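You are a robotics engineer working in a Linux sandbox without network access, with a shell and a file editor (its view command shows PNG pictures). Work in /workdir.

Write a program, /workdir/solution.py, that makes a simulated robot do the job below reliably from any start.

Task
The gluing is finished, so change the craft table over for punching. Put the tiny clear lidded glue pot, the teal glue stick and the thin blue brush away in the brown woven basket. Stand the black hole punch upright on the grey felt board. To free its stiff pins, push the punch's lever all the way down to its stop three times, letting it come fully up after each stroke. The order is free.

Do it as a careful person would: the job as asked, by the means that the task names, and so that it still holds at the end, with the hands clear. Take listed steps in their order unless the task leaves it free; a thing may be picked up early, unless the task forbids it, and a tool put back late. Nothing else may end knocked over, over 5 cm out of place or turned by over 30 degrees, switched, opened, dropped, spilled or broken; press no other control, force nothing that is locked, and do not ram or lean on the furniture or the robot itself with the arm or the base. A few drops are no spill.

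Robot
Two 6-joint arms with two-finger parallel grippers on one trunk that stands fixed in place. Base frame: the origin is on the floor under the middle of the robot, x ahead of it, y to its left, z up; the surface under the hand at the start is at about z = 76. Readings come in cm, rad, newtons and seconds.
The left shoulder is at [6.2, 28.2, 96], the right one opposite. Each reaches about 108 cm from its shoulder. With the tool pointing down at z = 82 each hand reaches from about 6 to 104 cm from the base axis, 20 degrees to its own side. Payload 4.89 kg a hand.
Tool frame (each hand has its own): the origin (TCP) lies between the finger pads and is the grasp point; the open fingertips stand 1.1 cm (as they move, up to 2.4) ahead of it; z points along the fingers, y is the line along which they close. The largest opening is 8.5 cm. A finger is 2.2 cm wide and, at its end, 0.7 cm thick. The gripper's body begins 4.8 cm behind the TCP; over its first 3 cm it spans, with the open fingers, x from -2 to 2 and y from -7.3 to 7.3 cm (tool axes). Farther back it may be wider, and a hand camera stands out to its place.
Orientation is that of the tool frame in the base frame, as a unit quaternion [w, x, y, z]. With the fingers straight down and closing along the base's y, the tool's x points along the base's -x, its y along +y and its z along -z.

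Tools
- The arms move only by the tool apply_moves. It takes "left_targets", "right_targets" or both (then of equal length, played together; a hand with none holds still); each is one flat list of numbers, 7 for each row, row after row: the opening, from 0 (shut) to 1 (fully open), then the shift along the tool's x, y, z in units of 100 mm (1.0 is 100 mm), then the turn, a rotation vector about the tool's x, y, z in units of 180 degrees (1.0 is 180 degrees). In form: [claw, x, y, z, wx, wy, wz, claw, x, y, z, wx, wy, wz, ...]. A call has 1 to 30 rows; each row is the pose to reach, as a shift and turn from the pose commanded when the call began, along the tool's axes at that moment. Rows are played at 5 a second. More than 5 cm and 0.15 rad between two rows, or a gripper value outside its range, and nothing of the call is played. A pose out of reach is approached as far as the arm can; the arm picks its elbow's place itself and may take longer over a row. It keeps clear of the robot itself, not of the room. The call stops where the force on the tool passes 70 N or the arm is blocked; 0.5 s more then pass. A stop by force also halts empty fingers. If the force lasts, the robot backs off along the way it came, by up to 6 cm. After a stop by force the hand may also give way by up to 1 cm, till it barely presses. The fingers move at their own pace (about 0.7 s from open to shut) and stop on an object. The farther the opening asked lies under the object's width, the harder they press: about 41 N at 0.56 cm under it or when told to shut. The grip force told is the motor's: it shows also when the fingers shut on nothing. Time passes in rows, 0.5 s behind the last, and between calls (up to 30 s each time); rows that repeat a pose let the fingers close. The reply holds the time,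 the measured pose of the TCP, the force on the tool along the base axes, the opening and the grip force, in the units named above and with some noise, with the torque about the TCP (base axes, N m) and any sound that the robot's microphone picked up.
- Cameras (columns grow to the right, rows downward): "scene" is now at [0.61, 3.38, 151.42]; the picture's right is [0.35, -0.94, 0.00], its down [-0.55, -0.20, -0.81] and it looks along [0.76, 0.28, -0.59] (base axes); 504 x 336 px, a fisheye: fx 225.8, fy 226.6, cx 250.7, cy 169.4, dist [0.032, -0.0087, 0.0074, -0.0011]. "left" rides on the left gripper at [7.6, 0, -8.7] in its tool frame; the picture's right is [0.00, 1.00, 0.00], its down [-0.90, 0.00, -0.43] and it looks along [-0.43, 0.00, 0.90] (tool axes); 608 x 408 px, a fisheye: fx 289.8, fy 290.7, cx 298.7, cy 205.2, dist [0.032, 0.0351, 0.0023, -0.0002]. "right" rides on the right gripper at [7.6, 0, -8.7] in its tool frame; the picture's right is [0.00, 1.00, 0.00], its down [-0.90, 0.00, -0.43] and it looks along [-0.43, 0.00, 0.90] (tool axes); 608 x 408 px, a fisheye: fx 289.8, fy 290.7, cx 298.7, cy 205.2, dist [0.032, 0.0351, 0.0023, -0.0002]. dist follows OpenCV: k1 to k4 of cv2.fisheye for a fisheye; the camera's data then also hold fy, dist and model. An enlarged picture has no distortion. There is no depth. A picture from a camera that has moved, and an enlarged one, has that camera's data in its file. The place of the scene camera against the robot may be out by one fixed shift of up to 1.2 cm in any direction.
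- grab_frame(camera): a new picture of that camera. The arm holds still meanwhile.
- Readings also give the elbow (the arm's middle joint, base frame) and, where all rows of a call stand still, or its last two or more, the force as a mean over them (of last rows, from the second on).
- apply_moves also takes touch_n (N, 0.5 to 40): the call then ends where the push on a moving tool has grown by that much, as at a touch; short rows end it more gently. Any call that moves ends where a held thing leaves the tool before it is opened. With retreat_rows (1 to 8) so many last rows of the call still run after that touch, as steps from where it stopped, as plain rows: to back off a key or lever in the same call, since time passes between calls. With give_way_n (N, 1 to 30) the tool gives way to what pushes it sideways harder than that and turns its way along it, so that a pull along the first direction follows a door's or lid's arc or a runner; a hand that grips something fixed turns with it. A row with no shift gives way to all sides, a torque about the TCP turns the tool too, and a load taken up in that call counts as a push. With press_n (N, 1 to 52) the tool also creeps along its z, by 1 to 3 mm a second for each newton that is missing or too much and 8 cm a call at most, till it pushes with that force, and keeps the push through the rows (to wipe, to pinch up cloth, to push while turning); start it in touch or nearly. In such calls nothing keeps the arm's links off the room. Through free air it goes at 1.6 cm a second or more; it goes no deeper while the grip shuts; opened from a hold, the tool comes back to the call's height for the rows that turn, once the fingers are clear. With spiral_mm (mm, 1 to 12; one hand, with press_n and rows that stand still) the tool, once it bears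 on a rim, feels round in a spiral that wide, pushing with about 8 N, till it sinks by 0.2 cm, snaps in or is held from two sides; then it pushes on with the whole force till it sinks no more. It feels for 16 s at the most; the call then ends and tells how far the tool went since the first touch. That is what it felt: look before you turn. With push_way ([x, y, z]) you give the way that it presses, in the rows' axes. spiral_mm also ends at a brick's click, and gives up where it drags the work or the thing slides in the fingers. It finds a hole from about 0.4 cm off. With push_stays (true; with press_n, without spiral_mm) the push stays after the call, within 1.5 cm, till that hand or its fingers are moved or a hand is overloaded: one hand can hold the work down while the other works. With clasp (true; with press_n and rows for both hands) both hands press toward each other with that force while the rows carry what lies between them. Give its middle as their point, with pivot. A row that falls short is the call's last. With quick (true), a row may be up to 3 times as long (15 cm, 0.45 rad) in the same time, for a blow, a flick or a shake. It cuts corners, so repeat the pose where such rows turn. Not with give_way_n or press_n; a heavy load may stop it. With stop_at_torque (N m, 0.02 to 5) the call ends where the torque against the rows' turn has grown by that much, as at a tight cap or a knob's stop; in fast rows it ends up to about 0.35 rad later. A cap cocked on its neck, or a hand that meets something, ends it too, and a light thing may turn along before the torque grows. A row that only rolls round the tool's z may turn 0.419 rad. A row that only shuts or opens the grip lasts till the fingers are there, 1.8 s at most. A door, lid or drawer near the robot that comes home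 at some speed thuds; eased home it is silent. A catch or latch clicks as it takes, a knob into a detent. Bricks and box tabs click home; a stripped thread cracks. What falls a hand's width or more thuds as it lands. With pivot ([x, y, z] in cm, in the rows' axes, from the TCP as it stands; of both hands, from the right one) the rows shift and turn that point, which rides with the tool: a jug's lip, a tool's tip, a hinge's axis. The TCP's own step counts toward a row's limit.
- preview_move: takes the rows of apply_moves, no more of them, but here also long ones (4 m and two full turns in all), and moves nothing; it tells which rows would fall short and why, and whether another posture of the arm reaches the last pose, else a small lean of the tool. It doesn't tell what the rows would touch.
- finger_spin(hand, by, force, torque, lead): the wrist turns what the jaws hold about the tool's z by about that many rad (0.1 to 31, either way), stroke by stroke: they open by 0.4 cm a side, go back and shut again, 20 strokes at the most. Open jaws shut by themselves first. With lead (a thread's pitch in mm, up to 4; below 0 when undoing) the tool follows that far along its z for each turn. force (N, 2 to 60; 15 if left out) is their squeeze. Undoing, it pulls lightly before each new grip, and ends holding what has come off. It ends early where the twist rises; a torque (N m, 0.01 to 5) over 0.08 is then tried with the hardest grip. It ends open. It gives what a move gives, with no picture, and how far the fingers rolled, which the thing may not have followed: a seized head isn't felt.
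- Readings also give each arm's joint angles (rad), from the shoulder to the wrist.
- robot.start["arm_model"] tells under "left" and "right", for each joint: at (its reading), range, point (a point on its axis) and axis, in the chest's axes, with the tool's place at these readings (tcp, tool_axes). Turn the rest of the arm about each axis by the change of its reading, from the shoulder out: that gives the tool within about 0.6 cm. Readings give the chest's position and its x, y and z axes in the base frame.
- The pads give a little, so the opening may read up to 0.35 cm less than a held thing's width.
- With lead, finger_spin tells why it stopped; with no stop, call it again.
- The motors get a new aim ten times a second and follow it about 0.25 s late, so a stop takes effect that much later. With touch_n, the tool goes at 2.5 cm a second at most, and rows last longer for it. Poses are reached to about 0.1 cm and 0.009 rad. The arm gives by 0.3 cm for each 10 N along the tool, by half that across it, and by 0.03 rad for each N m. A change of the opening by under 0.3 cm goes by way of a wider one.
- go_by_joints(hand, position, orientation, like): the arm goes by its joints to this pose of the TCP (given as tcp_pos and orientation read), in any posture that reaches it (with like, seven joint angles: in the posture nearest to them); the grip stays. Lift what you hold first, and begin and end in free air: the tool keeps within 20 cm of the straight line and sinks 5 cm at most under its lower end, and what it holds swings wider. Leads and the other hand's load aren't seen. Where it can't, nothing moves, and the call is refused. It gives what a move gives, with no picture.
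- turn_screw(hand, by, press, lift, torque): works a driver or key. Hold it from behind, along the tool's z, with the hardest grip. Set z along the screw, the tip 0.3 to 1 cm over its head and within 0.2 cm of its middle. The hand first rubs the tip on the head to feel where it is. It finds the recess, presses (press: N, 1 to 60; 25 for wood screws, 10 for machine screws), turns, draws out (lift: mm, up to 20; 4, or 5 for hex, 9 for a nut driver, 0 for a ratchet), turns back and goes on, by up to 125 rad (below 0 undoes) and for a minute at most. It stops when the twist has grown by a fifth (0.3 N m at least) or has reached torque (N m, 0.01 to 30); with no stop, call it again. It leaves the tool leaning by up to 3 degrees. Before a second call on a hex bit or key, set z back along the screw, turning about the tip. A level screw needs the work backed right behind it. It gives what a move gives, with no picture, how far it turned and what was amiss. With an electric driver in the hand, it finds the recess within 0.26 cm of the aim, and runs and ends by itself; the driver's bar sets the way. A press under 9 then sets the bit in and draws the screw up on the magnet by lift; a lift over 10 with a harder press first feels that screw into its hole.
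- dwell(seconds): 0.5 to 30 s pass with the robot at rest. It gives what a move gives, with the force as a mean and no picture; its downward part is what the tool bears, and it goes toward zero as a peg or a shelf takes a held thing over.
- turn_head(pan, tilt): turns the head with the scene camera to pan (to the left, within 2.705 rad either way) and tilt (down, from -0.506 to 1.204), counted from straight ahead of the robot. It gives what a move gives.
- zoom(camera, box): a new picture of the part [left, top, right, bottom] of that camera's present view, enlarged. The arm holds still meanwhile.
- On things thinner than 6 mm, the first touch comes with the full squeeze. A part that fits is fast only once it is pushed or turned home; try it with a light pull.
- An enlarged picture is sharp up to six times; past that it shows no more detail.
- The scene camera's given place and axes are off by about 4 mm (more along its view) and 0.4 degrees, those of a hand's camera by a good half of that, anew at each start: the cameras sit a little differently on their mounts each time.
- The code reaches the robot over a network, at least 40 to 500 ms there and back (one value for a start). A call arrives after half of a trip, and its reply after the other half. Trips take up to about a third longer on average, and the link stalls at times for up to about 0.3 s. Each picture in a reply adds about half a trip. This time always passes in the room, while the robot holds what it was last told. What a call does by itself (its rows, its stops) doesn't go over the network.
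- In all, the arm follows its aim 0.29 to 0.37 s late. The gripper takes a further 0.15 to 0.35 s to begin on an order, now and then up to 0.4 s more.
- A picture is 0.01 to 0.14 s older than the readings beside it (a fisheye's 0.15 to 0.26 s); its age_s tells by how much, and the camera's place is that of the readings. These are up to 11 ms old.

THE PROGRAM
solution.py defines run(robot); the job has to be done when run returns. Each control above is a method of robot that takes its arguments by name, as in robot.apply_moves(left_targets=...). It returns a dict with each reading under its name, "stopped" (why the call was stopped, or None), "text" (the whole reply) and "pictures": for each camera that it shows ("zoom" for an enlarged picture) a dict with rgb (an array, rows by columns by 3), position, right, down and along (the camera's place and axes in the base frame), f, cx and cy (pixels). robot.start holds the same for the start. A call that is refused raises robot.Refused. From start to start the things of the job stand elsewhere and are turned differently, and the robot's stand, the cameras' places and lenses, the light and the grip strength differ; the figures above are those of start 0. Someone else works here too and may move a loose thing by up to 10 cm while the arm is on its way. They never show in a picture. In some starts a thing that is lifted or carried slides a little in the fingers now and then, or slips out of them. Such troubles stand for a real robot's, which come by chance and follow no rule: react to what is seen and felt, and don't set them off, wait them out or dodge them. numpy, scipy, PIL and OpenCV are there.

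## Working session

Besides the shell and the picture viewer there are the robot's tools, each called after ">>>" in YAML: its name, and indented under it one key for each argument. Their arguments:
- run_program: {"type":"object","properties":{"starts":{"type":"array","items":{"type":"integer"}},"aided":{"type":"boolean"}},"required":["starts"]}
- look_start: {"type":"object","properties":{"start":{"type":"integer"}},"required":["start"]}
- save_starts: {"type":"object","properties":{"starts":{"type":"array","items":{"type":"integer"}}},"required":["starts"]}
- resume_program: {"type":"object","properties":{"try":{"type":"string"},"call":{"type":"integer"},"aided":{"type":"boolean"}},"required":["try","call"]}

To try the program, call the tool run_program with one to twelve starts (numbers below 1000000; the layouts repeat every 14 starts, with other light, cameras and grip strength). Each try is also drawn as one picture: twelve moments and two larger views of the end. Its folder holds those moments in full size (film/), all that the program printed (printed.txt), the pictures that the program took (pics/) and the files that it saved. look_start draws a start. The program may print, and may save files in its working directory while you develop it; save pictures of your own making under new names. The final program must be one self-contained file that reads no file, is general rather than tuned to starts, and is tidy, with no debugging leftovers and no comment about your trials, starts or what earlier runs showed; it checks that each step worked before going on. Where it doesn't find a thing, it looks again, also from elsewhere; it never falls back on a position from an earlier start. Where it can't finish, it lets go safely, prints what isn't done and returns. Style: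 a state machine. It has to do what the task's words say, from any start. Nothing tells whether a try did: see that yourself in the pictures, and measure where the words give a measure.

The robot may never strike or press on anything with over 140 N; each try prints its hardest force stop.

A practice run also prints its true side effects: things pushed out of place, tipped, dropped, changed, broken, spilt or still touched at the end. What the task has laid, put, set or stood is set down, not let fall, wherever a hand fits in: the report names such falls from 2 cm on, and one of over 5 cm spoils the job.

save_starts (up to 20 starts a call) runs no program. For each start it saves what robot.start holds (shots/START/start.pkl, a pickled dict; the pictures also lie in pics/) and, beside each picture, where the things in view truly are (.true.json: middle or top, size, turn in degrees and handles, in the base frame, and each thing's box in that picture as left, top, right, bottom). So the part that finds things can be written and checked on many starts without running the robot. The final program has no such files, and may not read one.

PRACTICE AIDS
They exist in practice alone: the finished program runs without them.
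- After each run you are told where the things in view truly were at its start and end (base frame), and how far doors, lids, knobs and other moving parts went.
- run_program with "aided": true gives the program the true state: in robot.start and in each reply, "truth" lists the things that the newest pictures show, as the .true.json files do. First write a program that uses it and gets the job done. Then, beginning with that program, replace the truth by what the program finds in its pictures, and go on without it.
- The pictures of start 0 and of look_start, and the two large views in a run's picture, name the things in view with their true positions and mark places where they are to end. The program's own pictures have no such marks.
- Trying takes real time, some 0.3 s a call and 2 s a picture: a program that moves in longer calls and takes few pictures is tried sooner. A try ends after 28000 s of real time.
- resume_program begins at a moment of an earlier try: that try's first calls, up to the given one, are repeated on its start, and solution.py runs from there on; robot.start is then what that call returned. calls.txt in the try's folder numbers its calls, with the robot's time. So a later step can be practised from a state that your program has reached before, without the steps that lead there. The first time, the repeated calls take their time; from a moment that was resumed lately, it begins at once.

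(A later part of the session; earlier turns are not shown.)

>>> run_program:
  starts: [280012,280013,280014,280015,280017,280019,280020,280021,280023,280024,280026,280027]

```text
start 280012: the program ran to its end; ended at 319 s after 228 calls; force stops 0; side effects: none; picture: runs/029_start280012/film.png
truly, at the start (base frame, cm): glue stick middle [61.5, 5.0, 80.8], turned 18.0 degrees; woven basket middle [53.4, 27.2, 83.3], turned -8.0 degrees; glue pot middle [84.1, 24.2, 77.2], turned -178.0 degrees; glue brush middle [78.3, 4.5, 76.6], turned 32.0 degrees; hole punch middle [45.7, -50.1, 77.9], turned 130.0 degrees; felt ironing board top [49.0, -9.0, 77.2], turned -90.0 degrees; hole punch lever middle [46.5, -49.5, 81.8], turned to -0.0 degrees (shut 0.0, open 16.0); basket handle middle [54.2, 34.4, 88.6], turned to 97.0 degrees (shut -97.0, open 97.0); felt ironing board middle [49.0, -9.0, 76.6], turned -90.0 degrees
truly, at the end (base frame, cm): glue stick middle [51.6, 26.8, 81.5], turned 18.0 degrees; woven basket middle [53.4, 27.1, 83.3], turned -8.0 degrees; glue pot middle [55.8, 26.7, 77.7], turned -179.0 degrees; glue brush middle [54.1, 28.6, 83.0], turned 79.0 degrees; hole punch middle [49.3, -9.4, 79.1], turned 85.0 degrees; felt ironing board top [48.9, -9.0, 77.2], turned -90.0 degrees; hole punch lever middle [50.4, -9.5, 83.0], turned to -0.0 degrees (shut 0.0, open 16.0); basket handle middle [54.2, 34.3, 88.6], turned to 97.0 degrees (shut -97.0, open 97.0); glue pot lid middle [55.7, 26.7, 78.8], turned to -0.0 degrees (shut 0.0, open 150.0)
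truly, parts that move: hole punch lever turns from 0 (shut) to 16 (open) degrees: -0 at the start, -0 to 16 on the way, -0 at the end; basket handle turns from -97 (shut) to 97 (open) degrees: 97 at the start, 97 to 97 on the way, 97 at the end; glue pot lid turns from 0 (shut) to 150 (open) degrees: -0 at the start, -0 to -0 on the way, -0 at the end
All done.

start 280013: the program ran to its end; ended at 324 s after 222 calls; force stops 0; side effects: none; picture: runs/029_start280013/film.png
truly, at the start (base frame, cm): glue stick middle [47.4, 21.8, 80.8], turned -48.0 degrees; woven basket middle [60.8, 39.8, 83.3], turned 87.0 degrees; glue pot middle [89.1, 34.2, 77.2], turned -178.0 degrees; glue brush middle [83.4, 14.5, 76.6], turned 32.0 degrees; hole punch middle [56.9, -36.1, 77.9], turned 132.0 degrees; felt ironing board top [54.0, 1.0, 77.2], turned -90.0 degrees; hole punch lever middle [57.7, -35.4, 81.8], turned to -0.0 degrees (shut 0.0, open 16.0); basket handle middle [53.6, 40.0, 88.6], turned to 97.0 degrees (shut -97.0, open 97.0); felt ironing board middle [54.0, 1.0, 76.6], turned -90.0 degrees
truly, at the end (base frame, cm): glue stick middle [59.2, 39.9, 81.5], turned -49.0 degrees; woven basket middle [60.8, 39.8, 83.3], turned 87.0 degrees; glue pot middle [63.2, 39.8, 77.7], turned -178.0 degrees; glue brush middle [61.8, 41.5, 83.0], turned 95.0 degrees; hole punch middle [53.6, 1.3, 79.1], turned 58.0 degrees; felt ironing board top [53.9, 1.1, 77.2], turned -90.0 degrees; hole punch lever middle [54.5, 0.7, 83.0], turned to -0.0 degrees (shut 0.0, open 16.0); basket handle middle [53.6, 40.0, 88.6], turned to 97.0 degrees (shut -97.0, open 97.0)
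truly, parts that move: hole punch lever turns from 0 (shut) to 16 (open) degrees: -0 at the start, -0 to 16 on the way, -0 at the end; basket handle turns from -97 (shut) to 97 (open) degrees: 97 at the start, 97 to 97 on the way, 97 at the end; glue pot lid turns from 0 (shut) to 150 (open) degrees: -0 at the start, -0 to -0 on the way, -0 at the end
All done.

start 280014: the program ran to its end; ended at 362 s after 219 calls; force stops 0; side effects: none; picture: runs/029_start280014/film.png
truly, at the start (base frame, cm): glue stick middle [63.4, 17.2, 80.8], turned 177.0 degrees; woven basket middle [49.6, 31.1, 83.3], turned -3.0 degrees; glue pot middle [84.1, 29.2, 77.2], turned -178.0 degrees; glue brush middle [78.4, 9.5, 76.6], turned 32.0 degrees; hole punch middle [59.5, -32.6, 77.9], turned -99.0 degrees; felt ironing board top [49.0, -4.0, 77.2], turned -90.0 degrees; hole punch lever middle [58.5, -32.5, 81.8], turned to -0.0 degrees (shut 0.0, open 16.0); basket handle middle [49.8, 38.3, 88.6], turned to 97.0 degrees (shut -97.0, open 97.0)
truly, at the end (base frame, cm): glue stick middle [47.9, 30.9, 81.5], turned 177.0 degrees; woven basket middle [49.6, 31.1, 83.3], turned -3.0 degrees; glue pot middle [52.1, 30.8, 77.7], turned -179.0 degrees; glue brush middle [51.5, 32.2, 83.1], turned 75.0 degrees; hole punch middle [50.2, -4.0, 79.1], turned -68.0 degrees; felt ironing board top [49.2, -3.9, 77.2], turned -90.0 degrees; hole punch lever middle [49.2, -4.4, 83.0], turned to -0.0 degrees (shut 0.0, open 16.0); basket handle middle [49.8, 38.3, 88.6], turned to 97.0 degrees (shut -97.0, open 97.0)
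truly, parts that move: hole punch lever turns from 0 (shut) to 16 (open) degrees: -0 at the start, -0 to 16 on the way, -0 at the end; basket handle turns from -97 (shut) to 97 (open) degrees: 97 at the start, 97 to 97 on the way, 97 at the end; glue pot lid turns from 0 (shut) to 150 (open) degrees: -0 at the start, -0 to -0 on the way, -0 at the end
All done.

start 280015: the program ran to its end; ended at 464 s after 318 calls; force stops 0; side effects: none; picture: runs/029_start280015/film.png
truly, at the start (base frame, cm): glue stick middle [64.4, 2.1, 80.8], turned -117.0 degrees; woven basket middle [44.4, 28.7, 83.3], turned 97.0 degrees; glue pot middle [84.1, 29.2, 77.2], turned -178.0 degrees; glue brush middle [78.4, 9.5, 76.6], turned 32.0 degrees; hole punch middle [38.8, -45.9, 77.9], turned 107.0 degrees; felt ironing board top [49.0, -4.0, 77.2], turned -90.0 degrees; hole punch lever middle [39.8, -45.6, 81.8], turned to -0.0 degrees (shut 0.0, open 16.0); basket handle middle [37.3, 27.6, 88.6], turned to 97.0 degrees (shut -97.0, open 97.0); paper towel middle [72.4, -9.7, 76.7], its own corners [[78.7, -2.6, 77.3], [65.4, -3.5, 76.2], [66.3, -16.8, 76.2], [78.9, -15.8, 79.2]], 98% lying open; paper plate middle [81.1, -39.4, 76.7], turned 180.0 degrees
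truly, at the end (base frame, cm): glue stick middle [41.9, 29.0, 81.5], turned -129.0 degrees; woven basket middle [44.4, 28.7, 83.3], turned 97.0 degrees; glue pot middle [46.9, 28.9, 77.7], turned -179.0 degrees; glue brush middle [45.6, 30.2, 83.0], turned 84.0 degrees; hole punch middle [48.8, -4.1, 79.1], turned 80.0 degrees; felt ironing board top [48.9, -3.9, 77.2], turned -90.0 degrees; hole punch lever middle [49.8, -4.3, 83.0], turned to -0.0 degrees (shut 0.0, open 16.0); basket handle middle [37.3, 27.6, 88.6], turned to 97.0 degrees (shut -97.0, open 97.0)
truly, parts that move: hole punch lever turns from 0 (shut) to 16 (open) degrees: -0 at the start, -0 to 16 on the way, -0 at the end; basket handle turns from -97 (shut) to 97 (open) degrees: 97 at the start, 97 to 97 on the way, 97 at the end; glue pot lid turns from 0 (shut) to 150 (open) degrees: -0 at the start, -0 to -0 on the way, -0 at the end; card box flap turns from -90 (shut) to 20 (open) degrees: 9 at the start, 9 to 9 on the way, 9 at the end; tuck tab turns from -112 (shut) to 20 (open) degrees: -6 at the start, -6 to -6 on the way, -6 at the end
glue stick: stopped in row 7 (left hand): the held thing left the tool; the commanded pose is now the measured one
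hole punch: the right hand touched something on its way
All done.

start 280017: the program ran to its end; ended at 561 s after 304 calls; force stops 0; side effects: none; picture: runs/029_start280017/film.png
truly, at the start (base frame, cm): glue stick middle [64.0, -0.8, 80.8], turned -174.0 degrees; woven basket middle [55.2, 27.5, 83.3], turned -3.0 degrees; glue pot middle [84.1, 24.2, 77.2], turned -178.0 degrees; glue brush middle [78.3, 4.6, 76.6], turned 32.0 degrees; hole punch middle [49.4, -59.9, 77.9], turned 157.0 degrees; felt ironing board top [49.0, -9.0, 77.2], turned -90.0 degrees; hole punch lever middle [49.8, -58.9, 81.8], turned to -0.0 degrees (shut 0.0, open 16.0); basket handle middle [55.5, 34.7, 88.6], turned to 97.0 degrees (shut -97.0, open 97.0)
truly, at the end (base frame, cm): glue stick middle [53.4, 27.3, 81.5], turned -175.0 degrees; woven basket middle [55.2, 27.5, 83.3], turned -4.0 degrees; glue pot middle [57.6, 27.3, 77.7], turned -164.0 degrees; glue brush middle [56.9, 28.5, 83.1], turned 75.0 degrees; hole punch middle [49.9, -9.1, 79.1], turned 85.0 degrees; felt ironing board top [48.9, -8.9, 77.2], turned -90.0 degrees; hole punch lever middle [50.9, -9.2, 83.0], turned to -0.0 degrees (shut 0.0, open 16.0); basket handle middle [55.5, 34.7, 88.6], turned to 97.0 degrees (shut -97.0, open 97.0)
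truly, parts that move: hole punch lever turns from 0 (shut) to 16 (open) degrees: -0 at the start, -0 to 16 on the way, -0 at the end; basket handle turns from -97 (shut) to 97 (open) degrees: 97 at the start, 97 to 97 on the way, 97 at the end; glue pot lid turns from 0 (shut) to 150 (open) degrees: -0 at the start, -0 to 0.2 on the way, -0 at the end
hole punch: the right hand touched something on its way
hole punch: the right hand touched something on its way
All done.

start 280019: the program ran to its end; ended at 382 s after 228 calls; force stops 0; side effects: none; picture: runs/029_start280019/film.png
truly, at the start (base frame, cm): glue stick middle [67.3, 13.6, 80.8], turned -70.0 degrees; woven basket middle [52.8, 40.6, 83.3], turned 140.0 degrees; glue pot middle [89.1, 34.2, 77.2], turned -178.0 degrees; glue brush middle [83.4, 14.5, 76.6], turned 32.0 degrees; hole punch middle [47.1, -46.0, 77.9], turned -145.0 degrees; felt ironing board top [54.0, 1.0, 77.2], turned -90.0 degrees; hole punch lever middle [46.5, -45.2, 81.8], turned to -0.0 degrees (shut 0.0, open 16.0); basket handle middle [48.3, 34.9, 88.6], turned to 97.0 degrees (shut -97.0, open 97.0)
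truly, at the end (base frame, cm): glue stick middle [51.2, 40.6, 81.5], turned -71.0 degrees; woven basket middle [52.8, 40.6, 83.3], turned 140.0 degrees; glue pot middle [55.5, 40.5, 77.7], turned -179.0 degrees; glue brush middle [53.1, 42.1, 83.0], turned 99.0 degrees; hole punch middle [55.3, 0.9, 79.1], turned -99.0 degrees; felt ironing board top [54.2, 1.0, 77.2], turned -90.0 degrees; hole punch lever middle [54.3, 1.1, 83.0], turned to -0.0 degrees (shut 0.0, open 16.0); basket handle middle [48.3, 35.0, 88.6], turned to 97.0 degrees (shut -97.0, open 97.0)
truly, parts that move: hole punch lever turns from 0 (shut) to 16 (open) degrees: -0 at the start, -0 to 16 on the way, -0 at the end; basket handle turns from -97 (shut) to 97 (open) degrees: 97 at the start, 97 to 97 on the way, 97 at the end; glue pot lid turns from 0 (shut) to 150 (open) degrees: -0 at the start, -0 to -0 on the way, -0 at the end
All done.

start 280020: the program ran to its end; ended at 322 s after 217 calls; force stops 0; side effects: none; picture: runs/029_start280020/film.png
truly, at the start (base frame, cm): glue stick middle [47.2, 15.5, 80.8], turned -114.0 degrees; woven basket middle [57.0, 30.0, 83.3], turned -180.0 degrees; glue pot middle [89.1, 29.2, 77.2], turned -178.0 degrees; glue brush middle [83.3, 9.6, 76.6], turned 32.0 degrees; hole punch middle [59.2, -41.5, 77.9], turned 131.0 degrees; felt ironing board top [54.0, -4.0, 77.2], turned -90.0 degrees; hole punch lever middle [60.0, -40.8, 81.8], turned to -0.0 degrees (shut 0.0, open 16.0); basket handle middle [57.2, 22.8, 88.6], turned to 97.0 degrees (shut -97.0, open 97.0); felt ironing board middle [54.0, -4.0, 76.6], turned -90.0 degrees; paper towel middle [77.4, -9.6, 76.7], its own corners [[83.7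, -2.5, 77.3], [70.4, -3.4, 76.2], [71.3, -16.8, 76.2], [84.0, -15.8, 79.2]], 98% lying open
truly, at the end (base frame, cm): glue stick middle [55.4, 30.0, 81.5], turned -159.0 degrees; woven basket middle [57.0, 30.0, 83.3], turned 180.0 degrees; glue pot middle [59.6, 30.0, 77.7], turned -178.0 degrees; glue brush middle [57.0, 31.2, 82.8], turned 90.0 degrees; hole punch middle [54.3, -3.9, 79.1], turned 57.0 degrees; felt ironing board top [53.9, -3.9, 77.2], turned -90.0 degrees; hole punch lever middle [55.2, -4.4, 83.0], turned to -0.0 degrees (shut 0.0, open 16.0); basket handle middle [57.2, 22.8, 88.6], turned to 97.0 degrees (shut -97.0, open 97.0); glue pot lid middle [59.6, 30.0, 78.8], turned to -0.0 degrees (shut 0.0, open 150.0)
truly, parts that move: hole punch lever turns from 0 (shut) to 16 (open) degrees: -0 at the start, -0 to 16 on the way, -0 at the end; basket handle turns from -97 (shut) to 97 (open) degrees: 97 at the start, 97 to 97 on the way, 97 at the end; glue pot lid turns from 0 (shut) to 150 (open) degrees: -0 at the start, -0 to -0 on the way, -0 at the end
All done.

start 280021: the program ran to its end; ended at 369 s after 223 calls; force stops 0; side effects: none; picture: runs/029_start280021/film.png
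truly, at the start (base frame, cm): glue stick middle [73.8, 26.1, 80.8], turned -177.0 degrees; woven basket middle [56.0, 33.0, 83.3], turned -18.0 degrees; glue pot middle [89.1, 29.2, 77.2], turned -178.0 degrees; glue brush middle [83.4, 9.5, 76.6], turned 32.0 degrees; hole punch middle [46.1, -28.2, 77.9], turned -158.0 degrees; felt ironing board top [54.0, -4.0, 77.2], turned -90.0 degrees; hole punch lever middle [45.7, -27.3, 81.8], turned to -0.0 degrees (shut 0.0, open 16.0); basket handle middle [58.1, 39.9, 88.6], turned to 97.0 degrees (shut -97.0, open 97.0); felt ironing board middle [54.0, -4.0, 76.6], turned -90.0 degrees
truly, at the end (base frame, cm): glue stick middle [54.5, 32.9, 81.5], turned -177.0 degrees; woven basket middle [56.0, 33.0, 83.3], turned -19.0 degrees; glue pot middle [58.5, 32.9, 77.7], turned -179.0 degrees; glue brush middle [56.2, 34.3, 82.9], turned 98.0 degrees; hole punch middle [53.9, -4.6, 79.1], turned 83.0 degrees; felt ironing board top [53.9, -4.0, 77.2], turned -90.0 degrees; hole punch lever middle [55.0, -4.7, 83.0], turned to -0.0 degrees (shut 0.0, open 16.0); basket handle middle [58.2, 39.9, 88.6], turned to 97.0 degrees (shut -97.0, open 97.0)
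truly, parts that move: hole punch lever turns from 0 (shut) to 16 (open) degrees: -0 at the start, -0 to 16 on the way, -0 at the end; basket handle turns from -97 (shut) to 97 (open) degrees: 97 at the start, 97 to 97 on the way, 97 at the end; glue pot lid turns from 0 (shut) to 150 (open) degrees: -0 at the start, -0 to -0 on the way, -0 at the end
All done.

start 280023: the program ran to its end; ended at 328 s after 227 calls; force stops 0; side effects: none; picture: runs/029_start280023/film.png
truly, at the start (base frame, cm): glue stick middle [45.5, 10.0, 80.8], turned -72.0 degrees; woven basket middle [42.9, 27.7, 83.3], turned -93.0 degrees; glue pot middle [84.1, 24.2, 77.2], turned -178.0 degrees; glue brush middle [78.3, 4.5, 76.6], turned 32.0 degrees; hole punch middle [43.9, -54.9, 77.9], turned 170.0 degrees; felt ironing board top [49.0, -9.0, 77.2], turned -90.0 degrees; hole punch lever middle [44.1, -53.9, 81.8], turned to -0.0 degrees (shut 0.0, open 16.0); basket handle middle [50.1, 27.6, 88.6], turned to 97.0 degrees (shut -97.0, open 97.0)
truly, at the end (base frame, cm): glue stick middle [41.1, 27.4, 81.5], turned -12.0 degrees; woven basket middle [42.9, 27.7, 83.3], turned -93.0 degrees; glue pot middle [45.4, 27.4, 77.7], turned -179.0 degrees; glue brush middle [44.5, 28.7, 83.0], turned 73.0 degrees; hole punch middle [49.3, -9.3, 79.1], turned 111.0 degrees; felt ironing board top [48.9, -9.0, 77.2], turned -90.0 degrees; hole punch lever middle [50.2, -8.9, 83.0], turned to -0.0 degrees (shut 0.0, open 16.0); basket handle middle [50.1, 27.6, 88.6], turned to 97.0 degrees (shut -97.0, open 97.0)
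truly, parts that move: hole punch lever turns from 0 (shut) to 16 (open) degrees: -0 at the start, -0 to 16 on the way, -0 at the end; basket handle turns from -97 (shut) to 97 (open) degrees: 97 at the start, 97 to 97 on the way, 97 at the end; glue pot lid turns from 0 (shut) to 150 (open) degrees: -0 at the start, -0 to -0 on the way, -0 at the end
All done.

start 280024: the program ran to its end; ended at 316 s after 227 calls; force stops 0; side effects: none; picture: runs/029_start280024/film.png
truly, at the start (base frame, cm): glue stick middle [72.4, 13.2, 80.8], turned 123.0 degrees; woven basket middle [53.2, 22.9, 83.3], turned 37.0 degrees; glue pot middle [89.1, 24.2, 77.2], turned -178.0 degrees; glue brush middle [83.3, 4.6, 76.6], turned 32.0 degrees; hole punch middle [44.5, -39.0, 77.9], turned 119.0 degrees; felt ironing board top [54.0, -9.0, 77.2], turned -90.0 degrees; hole punch lever middle [45.4, -38.5, 81.8], turned to -0.0 degrees (shut 0.0, open 16.0); basket handle middle [48.7, 28.6, 88.6], turned to 97.0 degrees (shut -97.0, open 97.0)
truly, at the end (base frame, cm): glue stick middle [51.2, 22.7, 81.5], turned 123.0 degrees; woven basket middle [53.2, 22.9, 83.3], turned 37.0 degrees; glue pot middle [55.7, 22.7, 77.7], turned -165.0 degrees; glue brush middle [54.6, 24.3, 83.1], turned 77.0 degrees; hole punch middle [54.2, -9.2, 79.1], turned 61.0 degrees; felt ironing board top [53.9, -8.9, 77.2], turned -90.0 degrees; hole punch lever middle [55.1, -9.7, 83.0], turned to -0.0 degrees (shut 0.0, open 16.0); basket handle middle [48.7, 28.6, 88.6], turned to 97.0 degrees (shut -97.0, open 97.0)
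truly, parts that move: hole punch lever turns from 0 (shut) to 16 (open) degrees: -0 at the start, -0 to 16 on the way, -0 at the end; basket handle turns from -97 (shut) to 97 (open) degrees: 97 at the start, 97 to 97 on the way, 97 at the end; glue pot lid turns from 0 (shut) to 150 (open) degrees: -0 at the start, -0 to -0 on the way, -0 at the end
All done.

start 280026: the program ran to its end; ended at 383 s after 274 calls; force stops 0; side effects: none; picture: runs/029_start280026/film.png
truly, at the start (base frame, cm): glue stick middle [61.5, 5.0, 80.8], turned 18.0 degrees; woven basket middle [53.4, 27.2, 83.3], turned -8.0 degrees; glue pot middle [84.1, 24.2, 77.2], turned -178.0 degrees; glue brush middle [78.3, 4.5, 76.6], turned 32.0 degrees; hole punch middle [45.7, -50.1, 77.9], turned 130.0 degrees; felt ironing board top [49.0, -9.0, 77.2], turned -90.0 degrees; hole punch lever middle [46.5, -49.5, 81.8], turned to -0.0 degrees (shut 0.0, open 16.0); basket handle middle [54.2, 34.4, 88.6], turned to 97.0 degrees (shut -97.0, open 97.0)
truly, at the end (base frame, cm): glue stick middle [51.7, 27.0, 81.5], turned 18.0 degrees; woven basket middle [53.4, 27.2, 83.3], turned -8.0 degrees; glue pot middle [55.8, 26.9, 77.7], turned -179.0 degrees; glue brush middle [53.8, 28.6, 82.9], turned 84.0 degrees; hole punch middle [48.1, -8.9, 79.1], turned 85.0 degrees; felt ironing board top [48.9, -9.0, 77.2], turned -90.0 degrees; hole punch lever middle [49.1, -9.0, 83.0], turned to -0.0 degrees (shut 0.0, open 16.0); basket handle middle [54.2, 34.4, 88.6], turned to 97.0 degrees (shut -97.0, open 97.0); glue pot lid middle [55.8, 26.9, 78.8], turned to -0.0 degrees (shut 0.0, open 150.0)
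truly, parts that move: hole punch lever turns from 0 (shut) to 16 (open) degrees: -0 at the start, -0 to 16 on the way, -0 at the end; basket handle turns from -97 (shut) to 97 (open) degrees: 97 at the start, 97 to 97 on the way, 97 at the end; glue pot lid turns from 0 (shut) to 150 (open) degrees: -0 at the start, -0 to -0 on the way, -0 at the end
hole punch: the right hand touched something on its way
All done.

start 280027: the program ran to its end; ended at 353 s after 225 calls; force stops 0; side effects: none; picture: runs/029_start280027/film.png
truly, at the start (base frame, cm): glue stick middle [47.4, 21.8, 80.8], turned -48.0 degrees; woven basket middle [60.8, 39.8, 83.3], turned 87.0 degrees; glue pot middle [89.1, 34.2, 77.2], turned -178.0 degrees; glue brush middle [83.4, 14.5, 76.6], turned 32.0 degrees; hole punch middle [56.9, -36.1, 77.9], turned 132.0 degrees; felt ironing board top [54.0, 1.0, 77.2], turned -90.0 degrees; hole punch lever middle [57.7, -35.4, 81.8], turned to -0.0 degrees (shut 0.0, open 16.0); basket handle middle [53.6, 40.0, 88.6], turned to 97.0 degrees (shut -97.0, open 97.0); felt ironing board middle [54.0, 1.0, 76.6], turned -90.0 degrees
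truly, at the end (base frame, cm): glue stick middle [59.2, 39.7, 81.5], turned -49.0 degrees; woven basket middle [60.9, 39.7, 83.3], turned 86.0 degrees; glue pot middle [63.4, 39.5, 77.7], turned -178.0 degrees; glue brush middle [60.7, 41.1, 83.0], turned 100.0 degrees; hole punch middle [53.9, 0.8, 79.1], turned 58.0 degrees; felt ironing board top [53.9, 1.1, 77.2], turned -90.0 degrees; hole punch lever middle [54.8, 0.3, 83.0], turned to -0.0 degrees (shut 0.0, open 16.0); basket handle middle [53.7, 40.1, 88.6], turned to 97.0 degrees (shut -97.0, open 97.0); glue pot lid middle [63.3, 39.5, 78.8], turned to -0.0 degrees (shut 0.0, open 150.0)
truly, parts that move: hole punch lever turns from 0 (shut) to 16 (open) degrees: -0 at the start, -0 to 16 on the way, -0 at the end; basket handle turns from -97 (shut) to 97 (open) degrees: 97 at the start, 97 to 97 on the way, 97 at the end; glue pot lid turns from 0 (shut) to 150 (open) degrees: -0 at the start, -0 to -0 on the way, -0 at the end
All done.
```

```bash
cd /workdir && md5sum solution.py runs/028_start14000/solution.py runs/029_start280027/solution.py; tail -4 solution.py; grep -h ":" runs/02[89]_*/printed.txt | cut -c1-75 | sort | uniq -c
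```

```text
897b322cbe4535a42f3808a91f256113  solution.py
897b322cbe4535a42f3808a91f256113  runs/028_start14000/solution.py
897b322cbe4535a42f3808a91f256113  runs/029_start280027/solution.py


def run(robot):
    Job(robot).run()
      1 glue stick: stopped in row 7 (left hand): the held thing left the tool; the
      1 glue stick: stopped in row 9 (left hand): the held thing left the tool; the
      1 glue stick: the fingers are empty
      2 hole punch: it may have been moved
      5 hole punch: the right hand touched something on its way
      1 lever strokes: the punch may have been moved
```

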